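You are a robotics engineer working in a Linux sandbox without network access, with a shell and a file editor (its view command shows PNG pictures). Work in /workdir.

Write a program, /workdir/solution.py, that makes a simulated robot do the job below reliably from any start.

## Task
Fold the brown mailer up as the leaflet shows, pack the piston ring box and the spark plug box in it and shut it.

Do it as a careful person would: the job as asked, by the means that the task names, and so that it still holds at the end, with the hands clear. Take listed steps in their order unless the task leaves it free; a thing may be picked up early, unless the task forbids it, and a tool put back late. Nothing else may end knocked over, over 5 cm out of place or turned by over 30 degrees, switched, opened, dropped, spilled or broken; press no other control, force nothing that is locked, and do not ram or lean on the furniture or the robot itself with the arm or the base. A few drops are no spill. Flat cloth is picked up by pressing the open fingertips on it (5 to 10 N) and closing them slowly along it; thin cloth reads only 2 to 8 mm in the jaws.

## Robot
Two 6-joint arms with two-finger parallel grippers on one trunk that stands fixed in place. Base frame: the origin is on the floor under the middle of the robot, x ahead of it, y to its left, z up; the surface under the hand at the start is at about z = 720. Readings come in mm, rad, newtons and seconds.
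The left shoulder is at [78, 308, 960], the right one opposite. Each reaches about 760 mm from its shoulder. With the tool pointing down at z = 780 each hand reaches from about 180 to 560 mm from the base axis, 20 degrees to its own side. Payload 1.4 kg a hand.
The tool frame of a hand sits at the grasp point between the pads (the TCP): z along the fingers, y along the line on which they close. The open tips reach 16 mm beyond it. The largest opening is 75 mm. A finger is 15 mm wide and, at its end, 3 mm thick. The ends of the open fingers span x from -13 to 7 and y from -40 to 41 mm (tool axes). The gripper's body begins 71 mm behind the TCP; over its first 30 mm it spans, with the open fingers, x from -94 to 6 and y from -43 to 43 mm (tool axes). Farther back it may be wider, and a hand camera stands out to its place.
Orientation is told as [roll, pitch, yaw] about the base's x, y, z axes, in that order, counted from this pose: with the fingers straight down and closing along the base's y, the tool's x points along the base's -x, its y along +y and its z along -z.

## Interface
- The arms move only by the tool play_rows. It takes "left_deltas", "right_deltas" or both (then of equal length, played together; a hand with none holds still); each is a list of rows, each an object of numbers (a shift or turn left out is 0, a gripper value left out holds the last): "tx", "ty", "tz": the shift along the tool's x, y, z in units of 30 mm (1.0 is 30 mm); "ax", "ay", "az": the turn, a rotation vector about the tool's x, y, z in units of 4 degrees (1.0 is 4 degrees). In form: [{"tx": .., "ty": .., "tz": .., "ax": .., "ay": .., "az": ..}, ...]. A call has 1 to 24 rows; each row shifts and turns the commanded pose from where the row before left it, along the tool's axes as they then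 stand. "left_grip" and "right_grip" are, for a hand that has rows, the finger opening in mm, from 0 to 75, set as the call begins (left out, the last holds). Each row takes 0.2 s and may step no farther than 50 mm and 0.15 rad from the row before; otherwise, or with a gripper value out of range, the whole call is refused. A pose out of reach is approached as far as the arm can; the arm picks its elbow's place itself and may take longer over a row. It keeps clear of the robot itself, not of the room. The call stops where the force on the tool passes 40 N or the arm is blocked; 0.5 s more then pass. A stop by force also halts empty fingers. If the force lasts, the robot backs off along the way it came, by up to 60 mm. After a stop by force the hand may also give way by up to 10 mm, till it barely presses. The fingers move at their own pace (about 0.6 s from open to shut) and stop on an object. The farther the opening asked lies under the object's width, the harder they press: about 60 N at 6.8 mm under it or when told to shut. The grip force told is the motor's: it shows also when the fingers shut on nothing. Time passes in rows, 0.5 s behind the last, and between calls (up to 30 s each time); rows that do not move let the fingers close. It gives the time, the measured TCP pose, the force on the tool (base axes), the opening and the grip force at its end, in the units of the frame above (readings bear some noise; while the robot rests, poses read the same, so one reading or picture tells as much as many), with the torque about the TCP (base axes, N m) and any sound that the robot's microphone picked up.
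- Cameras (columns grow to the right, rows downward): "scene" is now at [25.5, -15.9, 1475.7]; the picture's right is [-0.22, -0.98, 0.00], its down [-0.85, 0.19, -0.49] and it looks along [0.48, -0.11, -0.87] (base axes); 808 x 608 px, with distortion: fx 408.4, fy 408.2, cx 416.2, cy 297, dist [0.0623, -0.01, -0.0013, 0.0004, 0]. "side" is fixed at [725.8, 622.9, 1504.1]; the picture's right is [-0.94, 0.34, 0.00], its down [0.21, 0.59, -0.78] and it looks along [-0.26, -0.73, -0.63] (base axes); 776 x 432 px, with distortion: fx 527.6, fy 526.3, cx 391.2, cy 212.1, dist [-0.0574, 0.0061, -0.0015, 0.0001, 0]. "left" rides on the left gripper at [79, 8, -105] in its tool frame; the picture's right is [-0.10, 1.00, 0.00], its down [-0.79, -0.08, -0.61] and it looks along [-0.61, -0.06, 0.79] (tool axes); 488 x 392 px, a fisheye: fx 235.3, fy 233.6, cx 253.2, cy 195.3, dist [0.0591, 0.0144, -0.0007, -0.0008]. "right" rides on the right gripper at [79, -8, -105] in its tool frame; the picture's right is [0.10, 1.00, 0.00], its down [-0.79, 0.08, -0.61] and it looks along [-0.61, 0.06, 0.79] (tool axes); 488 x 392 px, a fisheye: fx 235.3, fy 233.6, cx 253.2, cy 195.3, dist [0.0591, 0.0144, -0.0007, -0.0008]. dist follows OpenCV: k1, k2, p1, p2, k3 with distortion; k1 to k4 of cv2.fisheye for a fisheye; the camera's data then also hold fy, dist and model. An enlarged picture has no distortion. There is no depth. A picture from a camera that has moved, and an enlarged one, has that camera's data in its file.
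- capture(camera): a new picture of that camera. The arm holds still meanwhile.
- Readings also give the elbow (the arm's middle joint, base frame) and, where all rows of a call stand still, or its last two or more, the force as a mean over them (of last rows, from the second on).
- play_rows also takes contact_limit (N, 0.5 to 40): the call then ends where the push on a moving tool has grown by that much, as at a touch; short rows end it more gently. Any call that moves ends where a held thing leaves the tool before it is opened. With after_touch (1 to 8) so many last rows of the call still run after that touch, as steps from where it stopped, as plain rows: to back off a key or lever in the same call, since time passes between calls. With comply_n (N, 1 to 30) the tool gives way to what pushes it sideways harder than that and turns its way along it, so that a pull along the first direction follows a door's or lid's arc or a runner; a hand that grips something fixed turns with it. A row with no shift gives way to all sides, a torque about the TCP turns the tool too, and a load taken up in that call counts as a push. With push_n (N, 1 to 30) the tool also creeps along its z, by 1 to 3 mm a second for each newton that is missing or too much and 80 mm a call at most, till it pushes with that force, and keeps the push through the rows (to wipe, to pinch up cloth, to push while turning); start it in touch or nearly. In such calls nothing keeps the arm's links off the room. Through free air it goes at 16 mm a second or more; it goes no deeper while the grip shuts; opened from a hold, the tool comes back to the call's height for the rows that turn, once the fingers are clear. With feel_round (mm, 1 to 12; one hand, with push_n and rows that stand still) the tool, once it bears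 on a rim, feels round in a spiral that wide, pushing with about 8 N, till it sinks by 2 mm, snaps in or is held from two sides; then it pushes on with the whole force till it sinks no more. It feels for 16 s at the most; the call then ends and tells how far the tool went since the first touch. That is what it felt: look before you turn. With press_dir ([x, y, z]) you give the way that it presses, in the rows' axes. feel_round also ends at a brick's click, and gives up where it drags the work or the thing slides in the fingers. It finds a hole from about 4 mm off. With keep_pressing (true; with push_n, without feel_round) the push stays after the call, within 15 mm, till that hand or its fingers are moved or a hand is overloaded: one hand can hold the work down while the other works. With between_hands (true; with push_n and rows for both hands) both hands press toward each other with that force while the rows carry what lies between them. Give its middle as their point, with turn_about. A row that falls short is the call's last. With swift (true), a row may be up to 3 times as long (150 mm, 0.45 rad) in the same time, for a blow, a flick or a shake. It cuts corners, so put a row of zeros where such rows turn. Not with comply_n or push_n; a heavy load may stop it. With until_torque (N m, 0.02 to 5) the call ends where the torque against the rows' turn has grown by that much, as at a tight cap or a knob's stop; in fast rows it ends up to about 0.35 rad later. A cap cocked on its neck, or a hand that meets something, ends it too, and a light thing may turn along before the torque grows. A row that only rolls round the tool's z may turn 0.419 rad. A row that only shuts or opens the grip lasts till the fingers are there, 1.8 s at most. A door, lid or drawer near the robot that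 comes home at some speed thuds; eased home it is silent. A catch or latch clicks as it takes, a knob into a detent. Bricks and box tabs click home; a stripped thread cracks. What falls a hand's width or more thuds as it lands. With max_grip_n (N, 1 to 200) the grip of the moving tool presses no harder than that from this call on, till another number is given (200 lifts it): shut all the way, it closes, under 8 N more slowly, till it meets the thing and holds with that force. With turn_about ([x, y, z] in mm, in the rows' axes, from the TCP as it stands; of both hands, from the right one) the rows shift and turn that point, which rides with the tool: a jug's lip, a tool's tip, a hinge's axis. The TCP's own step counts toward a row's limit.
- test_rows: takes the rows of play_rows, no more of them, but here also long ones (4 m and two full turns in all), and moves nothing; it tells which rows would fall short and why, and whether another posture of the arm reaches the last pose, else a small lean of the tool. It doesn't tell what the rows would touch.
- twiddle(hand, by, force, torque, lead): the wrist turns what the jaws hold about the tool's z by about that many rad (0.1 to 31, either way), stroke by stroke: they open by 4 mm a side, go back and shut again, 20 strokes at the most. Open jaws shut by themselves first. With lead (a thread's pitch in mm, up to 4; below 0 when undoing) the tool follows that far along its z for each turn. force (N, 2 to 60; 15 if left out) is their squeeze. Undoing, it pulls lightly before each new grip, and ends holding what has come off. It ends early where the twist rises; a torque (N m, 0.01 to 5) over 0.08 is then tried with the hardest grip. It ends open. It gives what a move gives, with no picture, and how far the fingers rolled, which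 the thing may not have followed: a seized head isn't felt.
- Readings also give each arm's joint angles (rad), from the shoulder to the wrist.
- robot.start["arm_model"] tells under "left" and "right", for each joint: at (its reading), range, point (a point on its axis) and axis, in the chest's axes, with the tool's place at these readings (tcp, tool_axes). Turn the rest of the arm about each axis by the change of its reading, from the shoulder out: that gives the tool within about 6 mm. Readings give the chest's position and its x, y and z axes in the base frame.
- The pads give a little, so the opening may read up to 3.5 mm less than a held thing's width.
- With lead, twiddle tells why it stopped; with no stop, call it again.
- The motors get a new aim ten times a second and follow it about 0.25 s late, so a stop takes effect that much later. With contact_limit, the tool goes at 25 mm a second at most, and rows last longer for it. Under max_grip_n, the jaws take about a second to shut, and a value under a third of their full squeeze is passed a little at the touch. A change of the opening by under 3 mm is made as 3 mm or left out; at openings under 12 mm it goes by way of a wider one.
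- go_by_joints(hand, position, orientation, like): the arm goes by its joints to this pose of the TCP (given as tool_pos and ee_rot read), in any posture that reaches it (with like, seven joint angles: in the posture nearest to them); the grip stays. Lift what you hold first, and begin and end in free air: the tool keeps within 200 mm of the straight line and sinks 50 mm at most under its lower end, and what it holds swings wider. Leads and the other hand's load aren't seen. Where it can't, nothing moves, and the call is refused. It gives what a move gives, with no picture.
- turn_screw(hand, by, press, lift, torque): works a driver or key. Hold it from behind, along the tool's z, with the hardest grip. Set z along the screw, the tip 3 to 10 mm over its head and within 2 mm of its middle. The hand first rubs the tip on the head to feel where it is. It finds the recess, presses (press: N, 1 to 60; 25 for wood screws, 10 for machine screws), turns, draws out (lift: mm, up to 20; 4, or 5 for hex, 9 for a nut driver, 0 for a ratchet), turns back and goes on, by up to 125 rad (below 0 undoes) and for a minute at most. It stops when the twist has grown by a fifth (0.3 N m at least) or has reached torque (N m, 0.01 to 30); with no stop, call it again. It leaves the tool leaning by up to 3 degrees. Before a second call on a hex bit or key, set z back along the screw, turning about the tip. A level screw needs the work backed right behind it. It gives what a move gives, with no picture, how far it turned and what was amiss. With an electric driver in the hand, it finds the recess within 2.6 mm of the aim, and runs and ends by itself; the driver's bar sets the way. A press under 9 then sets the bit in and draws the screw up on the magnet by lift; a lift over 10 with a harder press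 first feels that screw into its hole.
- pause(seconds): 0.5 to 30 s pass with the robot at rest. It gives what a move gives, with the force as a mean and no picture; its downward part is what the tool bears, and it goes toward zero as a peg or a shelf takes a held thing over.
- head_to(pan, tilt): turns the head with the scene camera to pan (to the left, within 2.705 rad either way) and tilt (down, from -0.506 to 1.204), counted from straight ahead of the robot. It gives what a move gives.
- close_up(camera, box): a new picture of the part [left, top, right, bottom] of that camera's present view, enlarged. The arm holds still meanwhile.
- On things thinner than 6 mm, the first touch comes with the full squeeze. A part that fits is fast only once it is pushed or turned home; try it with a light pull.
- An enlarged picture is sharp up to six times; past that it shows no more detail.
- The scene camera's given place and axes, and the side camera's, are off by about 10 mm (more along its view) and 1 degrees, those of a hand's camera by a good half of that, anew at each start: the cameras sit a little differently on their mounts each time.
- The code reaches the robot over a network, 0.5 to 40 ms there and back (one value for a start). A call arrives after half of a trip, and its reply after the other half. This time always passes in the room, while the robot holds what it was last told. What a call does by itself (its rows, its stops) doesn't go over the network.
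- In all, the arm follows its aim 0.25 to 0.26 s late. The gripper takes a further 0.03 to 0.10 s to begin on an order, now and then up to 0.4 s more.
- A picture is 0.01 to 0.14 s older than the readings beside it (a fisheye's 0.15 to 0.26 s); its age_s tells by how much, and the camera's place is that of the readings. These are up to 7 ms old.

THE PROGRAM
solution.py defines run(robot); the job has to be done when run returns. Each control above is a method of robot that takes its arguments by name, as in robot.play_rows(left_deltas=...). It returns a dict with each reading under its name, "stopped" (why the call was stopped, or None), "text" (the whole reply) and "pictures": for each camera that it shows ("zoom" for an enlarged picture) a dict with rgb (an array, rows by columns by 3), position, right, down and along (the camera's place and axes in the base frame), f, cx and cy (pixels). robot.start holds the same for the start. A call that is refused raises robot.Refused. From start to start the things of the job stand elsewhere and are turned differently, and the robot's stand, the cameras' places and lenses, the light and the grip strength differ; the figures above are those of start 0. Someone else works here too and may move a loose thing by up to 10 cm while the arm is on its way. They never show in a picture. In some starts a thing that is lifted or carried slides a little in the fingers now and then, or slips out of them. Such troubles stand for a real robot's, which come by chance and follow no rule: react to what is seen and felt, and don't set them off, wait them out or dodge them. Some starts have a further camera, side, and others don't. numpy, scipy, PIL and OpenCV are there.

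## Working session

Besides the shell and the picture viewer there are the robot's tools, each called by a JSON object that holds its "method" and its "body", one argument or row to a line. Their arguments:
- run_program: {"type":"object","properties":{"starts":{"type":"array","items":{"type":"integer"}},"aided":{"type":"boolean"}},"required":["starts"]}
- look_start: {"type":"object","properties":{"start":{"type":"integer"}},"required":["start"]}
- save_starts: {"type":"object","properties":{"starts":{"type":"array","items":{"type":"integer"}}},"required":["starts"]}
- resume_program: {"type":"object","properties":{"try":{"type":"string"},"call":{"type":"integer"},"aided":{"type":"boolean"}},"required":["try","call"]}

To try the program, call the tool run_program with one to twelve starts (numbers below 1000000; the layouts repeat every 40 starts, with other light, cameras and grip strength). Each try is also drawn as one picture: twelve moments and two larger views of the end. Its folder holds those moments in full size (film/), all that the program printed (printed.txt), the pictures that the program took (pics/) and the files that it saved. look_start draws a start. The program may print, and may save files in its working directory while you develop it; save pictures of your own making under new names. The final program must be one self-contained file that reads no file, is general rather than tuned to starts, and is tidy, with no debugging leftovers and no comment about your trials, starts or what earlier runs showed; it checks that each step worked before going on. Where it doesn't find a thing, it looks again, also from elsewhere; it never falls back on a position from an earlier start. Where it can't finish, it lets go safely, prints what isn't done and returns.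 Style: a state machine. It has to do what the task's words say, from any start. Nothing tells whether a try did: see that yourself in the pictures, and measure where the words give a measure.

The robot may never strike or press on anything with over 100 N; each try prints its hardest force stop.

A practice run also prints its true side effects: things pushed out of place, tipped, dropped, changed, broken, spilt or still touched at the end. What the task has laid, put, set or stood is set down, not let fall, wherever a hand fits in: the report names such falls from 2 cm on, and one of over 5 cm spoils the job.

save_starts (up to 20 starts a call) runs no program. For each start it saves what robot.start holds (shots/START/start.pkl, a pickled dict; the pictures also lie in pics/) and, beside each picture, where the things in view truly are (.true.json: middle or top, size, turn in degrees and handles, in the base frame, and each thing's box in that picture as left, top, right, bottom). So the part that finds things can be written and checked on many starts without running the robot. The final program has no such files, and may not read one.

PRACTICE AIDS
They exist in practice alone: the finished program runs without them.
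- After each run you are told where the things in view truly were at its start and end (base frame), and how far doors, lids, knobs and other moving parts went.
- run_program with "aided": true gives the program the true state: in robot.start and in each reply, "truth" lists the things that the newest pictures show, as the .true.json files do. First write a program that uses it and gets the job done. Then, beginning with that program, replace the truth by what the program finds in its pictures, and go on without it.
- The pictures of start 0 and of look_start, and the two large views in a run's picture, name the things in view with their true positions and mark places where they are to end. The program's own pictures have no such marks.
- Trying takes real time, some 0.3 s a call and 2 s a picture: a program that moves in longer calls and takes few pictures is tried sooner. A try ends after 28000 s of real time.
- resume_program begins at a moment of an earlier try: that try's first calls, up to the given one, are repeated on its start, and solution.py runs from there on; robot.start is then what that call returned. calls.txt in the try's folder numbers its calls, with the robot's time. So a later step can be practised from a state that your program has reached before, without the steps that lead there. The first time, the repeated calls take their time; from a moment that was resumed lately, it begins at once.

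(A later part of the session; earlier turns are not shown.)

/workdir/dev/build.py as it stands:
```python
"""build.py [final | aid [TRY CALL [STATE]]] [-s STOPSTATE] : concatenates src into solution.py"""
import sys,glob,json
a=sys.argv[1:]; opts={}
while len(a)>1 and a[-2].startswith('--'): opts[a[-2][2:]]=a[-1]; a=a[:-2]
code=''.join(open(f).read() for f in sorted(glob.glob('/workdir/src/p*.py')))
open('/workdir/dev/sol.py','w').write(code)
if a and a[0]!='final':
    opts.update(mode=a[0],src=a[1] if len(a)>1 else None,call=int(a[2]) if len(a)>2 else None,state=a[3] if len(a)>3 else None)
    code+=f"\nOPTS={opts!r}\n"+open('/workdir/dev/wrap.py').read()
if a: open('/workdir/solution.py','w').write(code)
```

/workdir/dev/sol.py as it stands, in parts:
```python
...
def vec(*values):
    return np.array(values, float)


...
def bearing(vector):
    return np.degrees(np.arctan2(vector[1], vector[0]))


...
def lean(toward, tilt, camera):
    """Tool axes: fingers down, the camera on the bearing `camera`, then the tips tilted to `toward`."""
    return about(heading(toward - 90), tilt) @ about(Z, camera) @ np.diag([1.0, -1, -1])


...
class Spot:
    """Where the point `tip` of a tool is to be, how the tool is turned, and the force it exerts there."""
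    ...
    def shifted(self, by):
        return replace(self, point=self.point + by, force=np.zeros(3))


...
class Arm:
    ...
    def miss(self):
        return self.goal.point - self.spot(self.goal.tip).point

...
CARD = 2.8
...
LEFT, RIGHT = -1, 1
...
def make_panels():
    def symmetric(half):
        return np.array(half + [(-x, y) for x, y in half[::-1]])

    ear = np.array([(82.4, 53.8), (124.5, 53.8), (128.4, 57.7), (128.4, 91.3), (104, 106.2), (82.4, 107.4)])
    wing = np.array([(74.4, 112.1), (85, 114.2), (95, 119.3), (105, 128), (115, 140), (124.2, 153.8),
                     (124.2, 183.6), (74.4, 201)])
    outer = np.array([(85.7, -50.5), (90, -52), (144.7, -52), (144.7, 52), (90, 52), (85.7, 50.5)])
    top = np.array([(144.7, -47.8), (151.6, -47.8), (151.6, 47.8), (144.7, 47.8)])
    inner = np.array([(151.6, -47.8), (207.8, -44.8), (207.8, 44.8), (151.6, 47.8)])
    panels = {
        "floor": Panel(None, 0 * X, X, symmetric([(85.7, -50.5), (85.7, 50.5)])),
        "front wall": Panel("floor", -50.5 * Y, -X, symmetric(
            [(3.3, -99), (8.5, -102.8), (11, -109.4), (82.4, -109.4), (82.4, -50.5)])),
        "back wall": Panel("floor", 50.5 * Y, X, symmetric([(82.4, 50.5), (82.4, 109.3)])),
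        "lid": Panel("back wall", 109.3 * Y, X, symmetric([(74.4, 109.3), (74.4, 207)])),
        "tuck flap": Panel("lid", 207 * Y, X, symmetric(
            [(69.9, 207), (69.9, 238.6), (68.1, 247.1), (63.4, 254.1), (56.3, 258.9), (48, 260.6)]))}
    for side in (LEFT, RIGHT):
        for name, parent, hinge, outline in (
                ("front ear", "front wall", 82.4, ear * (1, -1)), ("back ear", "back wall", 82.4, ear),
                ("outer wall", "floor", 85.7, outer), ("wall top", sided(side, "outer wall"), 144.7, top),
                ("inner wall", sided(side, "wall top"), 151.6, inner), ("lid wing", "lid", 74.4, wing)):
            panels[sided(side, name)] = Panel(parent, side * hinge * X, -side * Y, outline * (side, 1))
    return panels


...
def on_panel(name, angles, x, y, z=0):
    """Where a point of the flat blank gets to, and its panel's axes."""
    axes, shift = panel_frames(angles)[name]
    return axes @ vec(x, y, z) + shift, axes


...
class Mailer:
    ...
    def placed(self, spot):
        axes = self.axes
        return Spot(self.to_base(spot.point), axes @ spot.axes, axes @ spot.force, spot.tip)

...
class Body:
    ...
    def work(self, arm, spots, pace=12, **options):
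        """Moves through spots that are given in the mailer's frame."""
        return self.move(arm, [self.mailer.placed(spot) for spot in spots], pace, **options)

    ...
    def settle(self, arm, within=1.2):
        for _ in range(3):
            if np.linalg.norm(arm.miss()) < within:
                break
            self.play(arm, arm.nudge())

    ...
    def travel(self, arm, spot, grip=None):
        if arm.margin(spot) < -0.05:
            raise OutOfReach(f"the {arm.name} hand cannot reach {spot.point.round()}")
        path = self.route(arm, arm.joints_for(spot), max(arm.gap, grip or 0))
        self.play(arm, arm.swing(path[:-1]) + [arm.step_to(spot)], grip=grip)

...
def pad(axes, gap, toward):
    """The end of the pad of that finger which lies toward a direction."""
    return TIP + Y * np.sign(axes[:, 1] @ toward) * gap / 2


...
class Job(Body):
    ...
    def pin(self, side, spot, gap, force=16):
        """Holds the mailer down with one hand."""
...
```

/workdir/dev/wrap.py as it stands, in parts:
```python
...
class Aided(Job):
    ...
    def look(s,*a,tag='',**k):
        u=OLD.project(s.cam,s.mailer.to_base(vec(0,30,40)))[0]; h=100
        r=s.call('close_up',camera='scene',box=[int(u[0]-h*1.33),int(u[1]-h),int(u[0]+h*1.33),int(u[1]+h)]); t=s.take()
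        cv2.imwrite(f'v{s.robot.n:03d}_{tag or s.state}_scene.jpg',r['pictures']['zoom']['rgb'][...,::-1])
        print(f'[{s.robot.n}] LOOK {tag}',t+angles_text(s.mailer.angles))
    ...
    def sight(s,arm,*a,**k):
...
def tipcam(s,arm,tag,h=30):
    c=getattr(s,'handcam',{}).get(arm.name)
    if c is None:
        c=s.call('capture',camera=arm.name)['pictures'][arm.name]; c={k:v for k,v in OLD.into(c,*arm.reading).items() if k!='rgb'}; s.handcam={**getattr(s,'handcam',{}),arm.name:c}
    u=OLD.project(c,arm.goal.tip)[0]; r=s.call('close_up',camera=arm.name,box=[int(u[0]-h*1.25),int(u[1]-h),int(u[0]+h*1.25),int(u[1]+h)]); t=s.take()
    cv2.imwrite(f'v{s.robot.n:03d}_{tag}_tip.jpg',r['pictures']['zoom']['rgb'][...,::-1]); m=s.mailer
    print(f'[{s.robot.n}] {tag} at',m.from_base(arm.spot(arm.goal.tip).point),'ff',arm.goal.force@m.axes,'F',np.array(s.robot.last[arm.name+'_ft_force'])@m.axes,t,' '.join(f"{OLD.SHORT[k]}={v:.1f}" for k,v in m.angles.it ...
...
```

View /workdir/view/a.png

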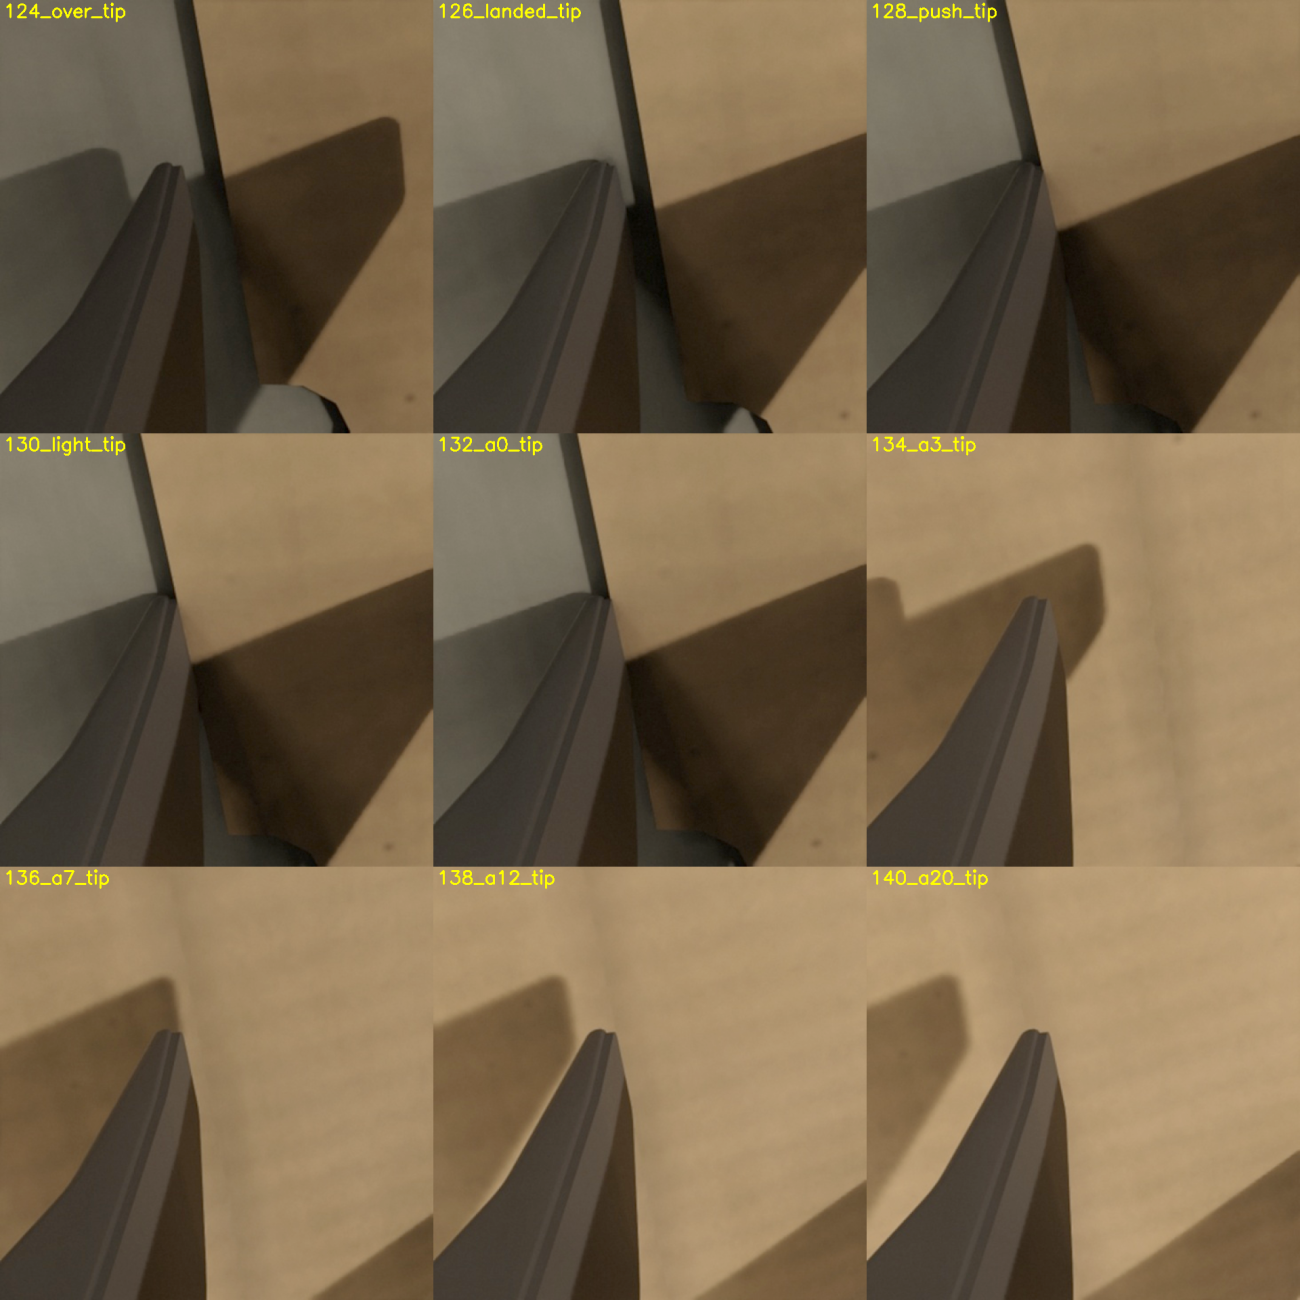

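```bash
cd /workdir; cat > dev/exp.py <<'EOF'
def exp(self):
    self.pin(RIGHT, Spot(vec(28, 36, CARD), lean(185, 46, 5)), 75, force=22)
    arm,name,point,out,camera=self.arms[LEFT], "front wall", (-42, -109.4), -Y, 180
    for tilt,push,gap in ((10,6,45),(10,3,45),(22,5,32),(4,5,60)):
        print('tilt',tilt,'push',push)
        axes = lean(bearing(-out), tilt, camera); tip = pad(axes, gap, out); edge = vec(*point, 0)
        landing = Spot(edge + 4.5 * out, axes, tip=tip)
        self.travel(arm, self.mailer.placed(landing.shifted(30 * Z)), grip=gap); self.sight(arm)
        self.work(arm, [landing.shifted(7 * Z)]); self.settle(arm)
        self.work(arm, [replace(landing, force=-5 * Z)], pace=2.5)
        self.work(arm,[Spot(edge, axes, -down * Z - push * out, tip) for down in (5,3,1)],pace=2)
        for angle in (0,1.5,3,5,8,12,17,23,30):
            place, panel = on_panel(name, {**self.mailer.angles, name: angle}, *point)
            self.work(arm,[Spot(place - Z, axes, panel @ (min(2.3,0.15*angle) * Z - push * out), tip)],pace=3); self.tipcam(arm,f't{tilt}p{push}a{angle}')
            if arm.miss()@self.mailer.axes@out>9: break
        self.work(arm,[Spot(vec(-42,-125,45),axes,tip=tip)]); self.look()
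        if self.mailer.angles[name]>3: break
    return 'done'
Job.exp=exp
EOF
python3 dev/build.py aid 029_start5 113 exp
```

```text
(no output)
```

{"method": "resume_program", "body": {
  "try": "029_start5",
  "call": 113,
  "aided": true
}}

```text
start 5: the program ran to its end; ended at 258 s after 88 calls; force stops 0; side effects: spares mailer is still touched; spares mailer back is still touched; picture: runs/035_start5/film.png
truly, at the start (base frame, mm): brown mailer middle [341.0, -71.0, 721.0], turned -121.0 degrees; piston ring box middle [530.0, 145.0, 728.0], turned -90.0 degrees; brown mailer inside top [344.0, -73.0, 723.0], turned -121.0 degrees; spark plug box middle [362.0, 154.0, 730.0], turned 167.0 degrees; brown mailer right back ear middle [353.0, -201.0, 721.0], turned to 0.0 degrees (shut 90.0, open 0.0); brown mailer right lid wing middle [426.0, -236.0, 721.0], turned to 0.0 degrees (shut 90.0, open 0.0); brown mailer back wall middle [409.0, -113.0, 721.0], turned to -0.0 degrees (shut 90.0, open 0.0); brown mailer lid middle [476.0, -154.0, 721.0], turned to -0.0 degrees (shut 90.0, open 0.0); brown mailer right outer wall middle [280.0, -170.0, 721.0], turned to -0.0 degrees (shut 90.0, open 0.0); brown mailer right wall top middle [263.0, -198.0, 721.0], turned to -0.0 degrees (shut 90.0, open 0.0); brown mailer right inner wall middle [247.0, -225.0, 721.0], turned to -0.0 degrees (shut 90.0, open 0.0); brown mailer tuck flap middle [540.0, -193.0, 721.0], turned to -0.0 degrees (shut 90.0, open 0.0); lapping stick middle [350.0, -370.0, 729.0], turned -127.0 degrees; brown mailer left inner wall middle [435.0, 83.0, 721.0], turned to -0.0 degrees (shut 90.0, open 0.0); brown mailer left lid wing middle [526.0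, -72.0, 721.0], turned to 0.0 degrees (shut 90.0, open 0.0); brown mailer left back ear middle [462.0, -23.0, 721.0], turned to 0.0 degrees (shut 90.0, open 0.0)
truly, at the end (base frame, mm): brown mailer middle [400.0, 22.0, 721.0], turned -98.0 degrees; piston ring box middle [600.0, 366.0, 728.0], turned 7.0 degrees; brown mailer inside top [404.0, 22.0, 723.0], turned -98.0 degrees; spark plug box middle [595.0, 208.0, 730.0], turned 167.0 degrees; brown mailer back wall middle [479.0, 12.0, 721.0], turned to -0.0 degrees (shut 90.0, open 0.0); brown mailer right back ear middle [464.0, -92.0, 722.0], turned to 0.1 degrees (shut 90.0, open 0.0); brown mailer front wall middle [321.0, 32.0, 722.0], turned to -0.0 degrees (shut 90.0, open 0.0); brown mailer left front ear middle [335.0, 136.0, 722.0], turned to 0.0 degrees (shut 90.0, open 0.0); brown mailer right outer wall middle [385.0, -92.0, 722.0], turned to 0.0 degrees (shut 90.0, open 0.0); brown mailer right wall top middle [380.0, -125.0, 722.0], turned to -0.0 degrees (shut 90.0, open 0.0); brown mailer lid middle [557.0, 1.0, 721.0], turned to 0.0 degrees (shut 90.0, open 0.0); brown mailer right lid wing middle [544.0, -94.0, 722.0], turned to 0.0 degrees (shut 90.0, open 0.0); brown mailer left outer wall middle [415.0, 137.0, 722.0], turned to 0.0 degrees (shut 90.0, open 0.0); brown mailer right front ear middle [308.0, -71.0, 722.0], turned to 0.1 degrees (shut 90.0, open 0.0); brown mailer right inner wall middle [376.0, -157.0, 722.0], turned to 0.0 degrees (shut 90.0, open 0.0); brown mailer left back ear middle [491.0, 115.0, 722.0], turned to 0.0 degrees (shut 90.0, open 0.0)
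truly, parts that move: brown mailer right back ear turns from 90 (shut) to 0 (open) degrees: 0 at the start, 0 to 0.1 on the way, 0.1 at the end; brown mailer right lid wing turns from 90 (shut) to 0 (open) degrees: 0 at the start, 0 to 0 on the way, 0 at the end; brown mailer back wall turns from 90 (shut) to 0 (open) degrees: -0 at the start, -0 to -0 on the way, -0 at the end; brown mailer lid turns from 90 (shut) to 0 (open) degrees: -0 at the start, -0 to -0 on the way, 0 at the end; brown mailer right outer wall turns from 90 (shut) to 0 (open) degrees: -0 at the start, -0 to -0 on the way, 0 at the end; brown mailer right wall top turns from 90 (shut) to 0 (open) degrees: -0 at the start, -0 to -0 on the way, -0 at the end; brown mailer right inner wall turns from 90 (shut) to 0 (open) degrees: -0 at the start, -0 to -0 on the way, 0 at the end; brown mailer tuck flap turns from 90 (shut) to 0 (open) degrees: -0 at the start, -0 to -0 on the way, -0 at the end
6a3 at [ -39.  -113.1    0.6] ff [0.  6.  0.1] F [-0.1 -6.7 -2.4] box 398,22,0 -97 t0 |  F=3.6
[133] t10p6a5 at [ -38.7 -113.2    2.9] ff [0.  6.  0.2] F [-0.  -7.1 -2.1] box 398,22,0 -97 t0 |  F=5.9
[135] t10p6a8 at [ -39.4 -112.9    6.6] ff [0.  6.1 0.4] F [ 1.2 -4.  -2. ] box 399,22,0 -97 t0 |  F=9.4
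[137] t10p6a12 at [-28.9 -72.4  24.9] ff [0.  6.2 0.5] F [ 1.2 -1.7 -1.3] box 399,22,0 -97 t0 |  
[139] LOOK  box 399,22,0 -97 t0 | 
tilt 10 push 3
[141] SIGHT l corr [3.6 2.7 0.3] inl 214 / 235
[149] t10p3a0 at [ -38.2 -108.7   -0.2] ff [-0.  3.  0.] F [ 0.1 -4.8 -0.9] box 399,22,0 -97 t0 |  
[151] t10p3a1.5 at [ -38.6 -109.7    0.7] ff [-0.   3.   0.1] F [ 0.4 -2.1 -2.6] box 399,22,0 -97 t0 |  F=2.8
[153] t10p3a3 at [ -38.7 -109.7    2.6] ff [0.  3.  0.3] F [-0.8 -3.2 -2.7] box 399,22,0 -97 t0 |  F=4.7
[155] t10p3a5 at [ -39.1 -109.5    4.3] ff [-0.   3.1  0.5] F [ 1.2 -2.5 -3.3] box 399,22,0 -97 t0 |  F=6.3
[157] t10p3a8 at [-32.1 -84.7  18.1] ff [0.  3.1 0.8] F [ 1.   1.3 -0.4] box 399,22,0 -97 t0 |  
[159] LOOK  box 399,22,0 -97 t0 | 
tilt 22 push 5
[161] SIGHT l corr [-0.4 -3.  -0.7] inl 254 / 287
[167] t22p5a0 at [ -39.4 -111.8   -0.1] ff [-0.  5.  0.] F [ 0.2 -6.4  0.1] box 399,22,0 -97 t0 |  
[169] t22p5a1.5 at [ -40.3 -112.5   -0.4] ff [-0.   5.   0.1] F [ 1.7 -6.7 -2.4] box 399,22,0 -97 t0 |  F=1.5
[171] t22p5a3 at [ -40.3 -112.6    1.5] ff [0.  5.  0.2] F [ 1.  -5.5 -1. ] box 399,22,0 -97 t0 |  F=3.7
[173] t22p5a5 at [ -40.5 -112.6    3.3] ff [0.  5.  0.3] F [-0.1 -5.4 -2.4] box 399,22,0 -97 t0 |  F=5.3
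[175] t22p5a8 at [ -40.7 -112.2    6.1] ff [0.  5.1 0.5] F [ 0.7 -5.1 -2.8] box 399,22,0 -97 t0 |  F=8.1
[177] t22p5a12 at [-25.8 -75.3  29.9] ff [0.  5.3 0.7] F [ 1.3  1.2 -0.8] box 400,22,0 -97 t0 |  
[179] LOOK  box 400,22,0 -97 t0 | 
tilt 4 push 5
[181] SIGHT l corr [-1.1  2.3  0.8] inl 204 / 263
[189] t4p5a0 at [ -44.  -111.3   -0.1] ff [-0.  5.  0.] F [ 1. -5. -1.] box 400,22,0 -97 t0 |  F=1.0
[191] t4p5a1.5 at [ -44.7 -112.1   -0.5] ff [-0.   5.   0.1] F [-1.1 -5.5 -2.6] box 400,22,0 -97 t0 |  F=2.5
[193] t4p5a3 at [ -44.8 -112.1    2.2] ff [0.  5.  0.2] F [-0.9 -5.7 -2.3] box 400,22,0 -97 t0 |  F=5.0
[195] t4p5a5 at [ -44.9 -112.     3.2] ff [0.  5.  0.3] F [-0.9 -5.  -1.9] box 400,22,0 -97 t0 |  F=6.0
[197] t4p5a8 at [ -45.  -111.4    7.4] ff [0.  5.1 0.5] F [ 0.2 -5.1 -3. ] box 400,22,0 -97 t0 |  F=10.4
[199] t4p5a12 at [-40.  -95.7  14. ] ff [-0.1  5.3  0.7] F [ 0.3 -2.6 -2.6] box 400,22,0 -98 t0 |  
[201] LOOK  box 400,22,0 -98 t0 |
```

```bash
cd /workdir; ls; wc -l src/*.py dev/*.py
```

```text
dev
pics
runs
shots
solution.py
src
start0
view
   279 src/p1_arm.py
   132 src/p2_mailer.py
   134 src/p4_motion.py
   332 src/p5_job.py
    53 dev/base.py
    10 dev/build.py
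    39 dev/cal.py
    19 dev/cal2.py
    31 dev/cal3.py
    55 dev/chk.py
    39 dev/dry.py
     5 dev/dry2.py
    19 dev/exp.py
    17 dev/fing.py
    22 dev/geo.py
    16 dev/kin.py
   122 dev/lab.py
    10 dev/ld.py
   105 dev/model.py
    11 dev/mont.py
    55 dev/mount.py
    13 dev/rect.py
    13 dev/see.py
    23 dev/selfcol.py
    37 dev/selffit.py
   877 dev/sol.py
    18 dev/stiff.py
    13 dev/tops.py
   123 dev/wrap.py
  2622 total
```

```bash
cd /workdir; cat src/p1_arm.py src/p2_mailer.py
```

```text
"""Folds the brown mailer, packs the two small boxes in it and shuts it.

Lengths are in mm and forces in N. The mailer's own frame has its origin under the middle of its
floor, X to its right, Y toward its lid and Z up; hinge angles are in degrees, 0 when flat.
"""
from dataclasses import dataclass, field, replace
from itertools import product

import cv2
import numpy as np
from scipy.spatial.transform import Rotation

# ------------------------------------------------------------------ geometry

X, Y, Z = np.eye(3)
BENCH = 720.0


def vec(*values):
    return np.array(values, float)


def unit(vector):
    return vector / (np.linalg.norm(vector, axis=-1, keepdims=True) + 1e-12)


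def turn(vector):
    """The rotation matrix of a rotation vector."""
    return cv2.Rodrigues(np.asarray(vector, float))[0]


def turn_vector(axes):
    return Rotation.from_matrix(axes).as_rotvec()


def about(axis, degrees):
    return turn(axis * np.radians(degrees))


def heading(degrees):
    return vec(np.cos(np.radians(degrees)), np.sin(np.radians(degrees)), 0)


def bearing(vector):
    return np.degrees(np.arctan2(vector[1], vector[0]))


def wrapped(degrees, period=360):
    return (degrees + period / 2) % period - period / 2


def lean(toward, tilt, camera):
    """Tool axes: fingers down, the camera on the bearing `camera`, then the tips tilted to `toward`."""
    return about(heading(toward - 90), tilt) @ about(Z, camera) @ np.diag([1.0, -1, -1])


# ------------------------------------------------------------------ arms

SIDES = {"left": 1, "right": -1}
LOW = vec(-2.583, -1.536, 0.26, -1.536, 0.035, -2.059)
HIGH = vec(3.019, 2.059, 3.054, 1.536, 3.107, 2.059)
UPPER_ARM, FOREARM, FOREARM_KINK = 264.0, np.hypot(245, 60), np.arctan2(60, 245)
FLANGE_TO_TCP = vec(166.3, 0, -44)
FLANGE_TO_TOOL = np.array([[0, 0, 1.0], [0, 1, 0], [-1, 0, 0]])
POINTING_DOWN = np.diag([-1.0, 1, -1])
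GAINS = vec(80, 80, 80, 10, 10, 10)                          # N m / rad
FLEX = np.radians([0.11, 0.06, 0.11, 0.4, 0.5, 0.5])         # rad / N m, behind the encoders
SAG = np.radians([0, 0.11, 0.33, 0.55, 0.5, 0.5])            # the same under the arm's own weight
BACKLASH = np.radians([0.2, 0.22, 0.23, 0.22, 0.12, 0.6])
PLAY = BACKLASH + np.radians([0.2, 0.75, 0.6, 0.45, 0.35, 0.4])   # backlash and friction together
TIP = vec(0, 0, 15.5)


def arm_base(name):
    return vec(60, 300 * SIDES[name], 960)


def links(name, q):
    """The TCP, the tool's axes, and a point and the axis of each joint."""
    mirror = -SIDES[name]
    base = arm_base(name)
    swivel = turn(Z * mirror * q[0])
    shoulder = base + swivel @ vec(20, 0, 0)
    elbow = shoulder + swivel @ turn(Y * q[1]) @ vec(0, 0, UPPER_ARM)
    fore = swivel @ turn(Y * (q[1] + q[2] - np.pi / 2))
    knuckle = elbow + fore @ vec(245, 0, 60)
    pitched = fore @ turn(Y * q[3])
    wrist = knuckle + pitched @ vec(74, 0, 0)
    yawed = pitched @ turn(Z * -mirror * (q[4] - np.pi / 2))
    flange = yawed @ turn(X * mirror * q[5])
    across = swivel[:, 1]
    return (wrist + flange @ FLANGE_TO_TCP, flange @ FLANGE_TO_TOOL,
            np.array([base, shoulder, elbow, knuckle, wrist, wrist]),
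            np.array([Z * mirror, across, across, across, -mirror * pitched[:, 2], mirror * yawed[:, 0]]))


def solve(name, tcp, axes):
    """The joint angles for a tool pose, and how far inside the arm's limits they are (rad)."""
    mirror = -SIDES[name]
    flange = axes @ FLANGE_TO_TOOL.T
    wrist = tcp - flange @ FLANGE_TO_TCP - arm_base(name)
    azimuth = np.arctan2(wrist[1], wrist[0])
    swivel = turn(Z * azimuth)
    along = swivel.T @ flange[:, 0]
    sideways, pitch = np.arcsin(np.clip(along[1], -1, 1)), np.arctan2(-along[2], along[0])
    pitched = swivel @ turn(Y * pitch)
    knuckle = swivel.T @ (wrist - 74 * pitched[:, 0]) - vec(20, 0, 0)
    span = np.hypot(knuckle[0], knuckle[2])
    bend = np.arccos(np.clip((span ** 2 - UPPER_ARM ** 2 - FOREARM ** 2) / (2 * UPPER_ARM * FOREARM), -1, 1))
    shoulder = (np.arctan2(knuckle[0], knuckle[2])
                - np.arctan2(FOREARM * np.sin(bend), UPPER_ARM + FOREARM * np.cos(bend)))
    elbow = bend + FOREARM_KINK
    roll = (pitched @ turn(Z * sideways)).T @ flange
    q = vec(mirror * azimuth, shoulder, elbow, pitch - (shoulder + elbow - np.pi / 2),
            np.pi / 2 - mirror * sideways, mirror * np.arctan2(roll[2, 1], roll[1, 1]))
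    return q, min((q - LOW).min(), (HIGH - q).min(), (UPPER_ARM + FOREARM - 4 - span) / 150)


def tool_pose(reply, name):
    axes = Rotation.from_euler("xyz", reply[name + "_ee_rot"]).as_matrix() @ POINTING_DOWN
    return np.array(reply[name + "_tool_pos"], float), axes


@dataclass
class Spot:
    """Where the point `tip` of a tool is to be, how the tool is turned, and the force it exerts there."""
    point: np.ndarray
    axes: np.ndarray
    force: np.ndarray = field(default_factory=lambda: np.zeros(3))
    tip: np.ndarray = field(default_factory=lambda: TIP)

    @property
    def tcp(self):
        return self.point - self.axes @ self.tip

    def shifted(self, by):
        return replace(self, point=self.point + by, force=np.zeros(3))


class OutOfReach(Exception):
    pass


class Arm:
    """Turns true poses of the fingers into commands for soft joints with friction and wrong zeros."""

    def __init__(self, name, reply):
        self.name = name
        self.offset = np.zeros(6)
        self.lead = np.zeros(6)
        self.read(reply)
        self.start_over()

    def read(self, reply):
        self.reading = tool_pose(reply, self.name)
        self.motors = solve(self.name, *self.reading)[0]
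        self.gap = reply[self.name + "_finger_gap"]

    def start_over(self):
        """Goes on from where the arm stands, as after a stop."""
        self.sent = self.reading
        self.lead = np.zeros(6)
        self.load = np.zeros(6)
        self.wanted = self.joints()
        self.goal = self.spot()

    def bending(self, q, load):
        """What the true joint angles have beyond the motors' readings."""
        tcp, axes, points, directions = links(self.name, q)
        middles = np.vstack([(points[1:4] + points[2:5]) / 2, points[4], tcp + axes @ vec(-38, 0, -110)])
        weights = 9.81e-3 * vec(1.3, 1.0, 0.45, 0.4, 0.75)
        levers = np.cross(directions[:, None], middles[None] - points[:, None])[..., 2]
        gravity = -(np.triu(levers, -1) * weights).sum(1)
        return self.offset + SAG * gravity - FLEX * load - BACKLASH * np.clip(self.lead / PLAY, -1, 1)

    def joints(self):
        return self.motors + self.bending(self.motors, self.load)

    def spot(self, tip=TIP):
        tcp, axes = links(self.name, self.joints())[:2]
        return Spot(tcp + axes @ tip, axes, tip=tip)

    def joints_for(self, spot):
        return solve(self.name, spot.tcp, spot.axes)[0]

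    def margin(self, spot):
        """How far inside their limits the motors are at a spot."""
        q, margin = solve(self.name, spot.tcp, spot.axes)
        q = q - self.offset
        return min(margin, (q - LOW).min(), (HIGH - q).min())

    def command(self):
        friction = self.lead - BACKLASH * np.clip(self.lead / PLAY, -1, 1)
        q = self.wanted - self.bending(self.wanted, self.load) + friction + self.load / GAINS
        return links(self.name, np.clip(q, LOW + 0.02, HIGH - 0.02))[:2]

    def step_to(self, spot):
        q, margin = solve(self.name, spot.tcp, spot.axes)
        if margin < -0.1:
            raise OutOfReach(f"the {self.name} hand cannot reach {spot.point.round()}")
        points, directions = links(self.name, q)[2:]
        self.lead = np.clip(self.lead + 8 * (q - self.wanted), -PLAY, PLAY)
        self.load = np.cross(directions, (spot.point - points) / 1000) @ spot.force
        self.wanted, self.goal = q, spot
        return self.command()

    def follow(self, spots, pace):
        """Commands for straight lines through the spots, `pace` mm a row."""
        commands = []
        for spot in spots:
            old = self.goal
            start = old.tcp + old.axes @ spot.tip
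            twist = turn_vector(old.axes.T @ spot.axes)
            rows = int(np.ceil(max(1, np.linalg.norm(spot.point - start) / pace, np.linalg.norm(twist) / 0.12,
                                   np.linalg.norm(spot.force - old.force) / (1 + pace / 5))))
            for share in np.arange(1, rows + 1) / rows:
                commands.append(self.step_to(Spot(
                    start + (spot.point - start) * share, old.axes @ turn(twist * share),
                    old.force + (spot.force - old.force) * share, spot.tip)))
        return commands

    def swing(self, path):
        """Commands for a path of joint angles through free air."""
        poses = [links(self.name, q)[:2] for q in path]
        return [self.step_to(Spot(tcp + axes @ TIP, axes)) for tcp, axes in poses]

    def miss(self):
        return self.goal.point - self.spot(self.goal.tip).point

    def nudge(self):
        """A command that makes up for what the joints still lack of the last spot."""
        lack = self.wanted - self.joints()
        way = np.sign(lack)
        lead = way * np.maximum(PLAY, way * (self.lead + lack))
        self.lead = np.where(abs(lack) > np.radians(0.12), np.clip(lead, -4 * PLAY, 4 * PLAY), self.lead)
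        return [self.command()]

    def rows(self, commands):
        """The rows of play_rows for the commands; one that is too long is cut up."""
        rows = []
        for tcp, axes in commands:
            (start, old), twist = self.sent, turn_vector(self.sent[1].T @ axes)
            pieces = int(max(np.linalg.norm(tcp - start) / 48, np.linalg.norm(twist) / 0.145)) + 1
            for piece in range(pieces):
                shift = (old @ turn(twist * piece / pieces)).T @ (tcp - start) / pieces
                values = [*shift / 30, *np.degrees(twist / pieces) / 4]
                rows.append(dict(zip(("tx", "ty", "tz", "ax", "ay", "az"), map(float, values))))
            self.sent = tcp, axes
        return rows


def arm_balls(name, q, gap):
    """Balls (x, y, z, radius) that fill the hand and the forearm, the fingers' first."""
    tcp, axes, points, directions = links(name, q)
    hand = [(x, side * (gap / 2 + max(0, (10 - z) * 0.16)), z, radius) for side in (1, -1) for x, z, radius in
            ((0, 10, 5), (-3, -2, 8), (-14, -14, 9), (-2, -18, 8), (-8, -36, 14), (-32, -36, 14),
             (-8, -58, 16), (-40, -58, 16), (-76, -60, 16))]
    hand += [(x, y, -82, 19) for x in (-10, -44, -78) for y in (-28, 0, 28)]
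    hand += [(-44, 0, z, 31) for z in (-110, -135, -160, -185)]
    hand += [(x, SIDES[name] * x / 10, -120, 8) for x in (5, 25, 45, 62)] + [(80, 8 * SIDES[name], -118, 18)]
    hand = np.array(hand, float)
    hand[:, :3] = hand[:, :3] @ axes.T + tcp
    forearm = [(*(points[3] + (points[2] - points[3]) * share + 15 * Z), 42) for share in np.linspace(0.15, 1, 7)]
    motor = directions[4] * SIDES[name]
    wrist = [(*(points[4] + 72 * motor), 31), (*(points[4] + 68 * motor + 0.28 * (points[3] - points[4])), 31),
             (*(points[4] + 10 * motor), 32), (*(0.8 * points[3] + 0.2 * points[4] + 7 * motor), 46)]
    return np.vstack([hand, wrist, forearm])


def gap_to_trunk(balls):
    outside = np.maximum(abs(balls[:, :3] - vec(20, 0, 840)) - vec(108, 400, 22), 0)
    return (np.linalg.norm(outside, axis=1) - balls[:, 3]).min() - 40


def gap_between(balls, others):
    distances = np.linalg.norm(balls[:, None, :3] - others[None, :, :3], axis=2)
    return (distances - balls[:, None, 3] - others[None, :, 3]).min()


# ------------------------------------------------------------------ the mailer

CARD = 2.8
HALF_WIDTH, HALF_DEPTH, HEIGHT = 85.7, 50.5, 58.8
EAR_HINGE, EAR_LENGTH = 82.4, 46.0
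LID_LENGTH, LID_HALF_WIDTH, WING_LENGTH, TUCK_LENGTH = 97.7, 74.4, 49.8, 53.6
OUTER_WALL, WALL_TOP, INNER_WALL = 59.0, 6.9, 56.2
LEFT, RIGHT = -1, 1


@dataclass
class Panel:
    """A piece of the flat blank with the hinge that joins it to its parent."""
    parent: str
    pivot: np.ndarray
    axis: np.ndarray
    outline: np.ndarray


def sided(side, name):
    return ("right " if side == RIGHT else "left ") + name


def make_panels():
    def symmetric(half):
        return np.array(half + [(-x, y) for x, y in half[::-1]])

    ear = np.array([(82.4, 53.8), (124.5, 53.8), (128.4, 57.7), (128.4, 91.3), (104, 106.2), (82.4, 107.4)])
    wing = np.array([(74.4, 112.1), (85, 114.2), (95, 119.3), (105, 128), (115, 140), (124.2, 153.8),
                     (124.2, 183.6), (74.4, 201)])
    outer = np.array([(85.7, -50.5), (90, -52), (144.7, -52), (144.7, 52), (90, 52), (85.7, 50.5)])
    top = np.array([(144.7, -47.8), (151.6, -47.8), (151.6, 47.8), (144.7, 47.8)])
    inner = np.array([(151.6, -47.8), (207.8, -44.8), (207.8, 44.8), (151.6, 47.8)])
    panels = {
        "floor": Panel(None, 0 * X, X, symmetric([(85.7, -50.5), (85.7, 50.5)])),
        "front wall": Panel("floor", -50.5 * Y, -X, symmetric(
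            [(3.3, -99), (8.5, -102.8), (11, -109.4), (82.4, -109.4), (82.4, -50.5)])),
        "back wall": Panel("floor", 50.5 * Y, X, symmetric([(82.4, 50.5), (82.4, 109.3)])),
        "lid": Panel("back wall", 109.3 * Y, X, symmetric([(74.4, 109.3), (74.4, 207)])),
        "tuck flap": Panel("lid", 207 * Y, X, symmetric(
            [(69.9, 207), (69.9, 238.6), (68.1, 247.1), (63.4, 254.1), (56.3, 258.9), (48, 260.6)]))}
    for side in (LEFT, RIGHT):
        for name, parent, hinge, outline in (
                ("front ear", "front wall", 82.4, ear * (1, -1)), ("back ear", "back wall", 82.4, ear),
                ("outer wall", "floor", 85.7, outer), ("wall top", sided(side, "outer wall"), 144.7, top),
                ("inner wall", sided(side, "wall top"), 151.6, inner), ("lid wing", "lid", 74.4, wing)):
            panels[sided(side, name)] = Panel(parent, side * hinge * X, -side * Y, outline * (side, 1))
    return panels


PANELS = make_panels()
NAMES = list(PANELS)


def inside(outline, points):
    a, b = outline, np.roll(outline, -1, 0)
    x, y = points[:, :1], points[:, 1:2]
    crossing = a[:, 0] + (y - a[:, 1]) * (b[:, 0] - a[:, 0]) / (b[:, 1] - a[:, 1] + 1e-12)
    return (((a[:, 1] > y) != (b[:, 1] > y)) & (x < crossing)).sum(1) % 2 == 1


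def distance_to(outline, points):
    """Distance in the plane from points to a polygon, 0 inside it."""
    edges = np.roll(outline, -1, 0) - outline
    offsets = points[:, None, :2] - outline
    shares = np.clip((offsets * edges).sum(2) / (edges ** 2).sum(1), 0, 1)
    return np.linalg.norm(offsets - shares[..., None] * edges, axis=2).min(1) * ~inside(outline, points)


def panel_frames(angles):
    """For each panel the rotation and shift from the flat blank's mid-plane to the mailer's frame."""
    frames = {"floor": (np.eye(3), Z * CARD / 2)}
    for name, panel in PANELS.items():
        if panel.parent:
            fold = about(panel.axis, angles.get(name, 0))
            axes, shift = frames[panel.parent]
            frames[name] = axes @ fold, axes @ (panel.pivot - fold @ panel.pivot) + shift
    return frames


def on_panel(name, angles, x, y, z=0):
    """Where a point of the flat blank gets to, and its panel's axes."""
    axes, shift = panel_frames(angles)[name]
    return axes @ vec(x, y, z) + shift, axes


@dataclass
class Mailer:
    centre: np.ndarray
    yaw: float
    angles: dict = field(default_factory=lambda: dict.fromkeys(NAMES[1:], 0.0))

    @property
    def axes(self):
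        return about(Z, self.yaw)

    def to_base(self, points):
        return points @ self.axes.T + self.centre

    def from_base(self, points):
        return (points - self.centre) @ self.axes

    def placed(self, spot):
        axes = self.axes
        return Spot(self.to_base(spot.point), axes @ spot.axes, axes @ spot.force, spot.tip)

    def gaps_to(self, balls):
        """For each panel how far it is from the nearest of the balls."""
        points, gaps = self.from_base(balls[:, :3]), {}
        for name, (axes, shift) in panel_frames(self.angles).items():
            flat = (points - shift) @ axes
            gaps[name] = (np.hypot(distance_to(PANELS[name].outline, flat), flat[:, 2]) - balls[:, 3]).min() - CARD / 2
        return gaps


@dataclass
class Parcel:
    """One of the two boxes to be packed; its yaw is the bearing of its length."""
    name: str
    size: np.ndarray
    centre: np.ndarray = None
    yaw: float = 0.0
    held: bool = False
    packed: bool = False

    def gap_to(self, balls):
        if self.centre is None:
            return np.inf
        outside = np.maximum(abs((balls[:, :3] - self.centre) @ about(Z, self.yaw)) - self.size / 2, 0)
        return (np.linalg.norm(outside, axis=1) - balls[:, 3]).min()
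```

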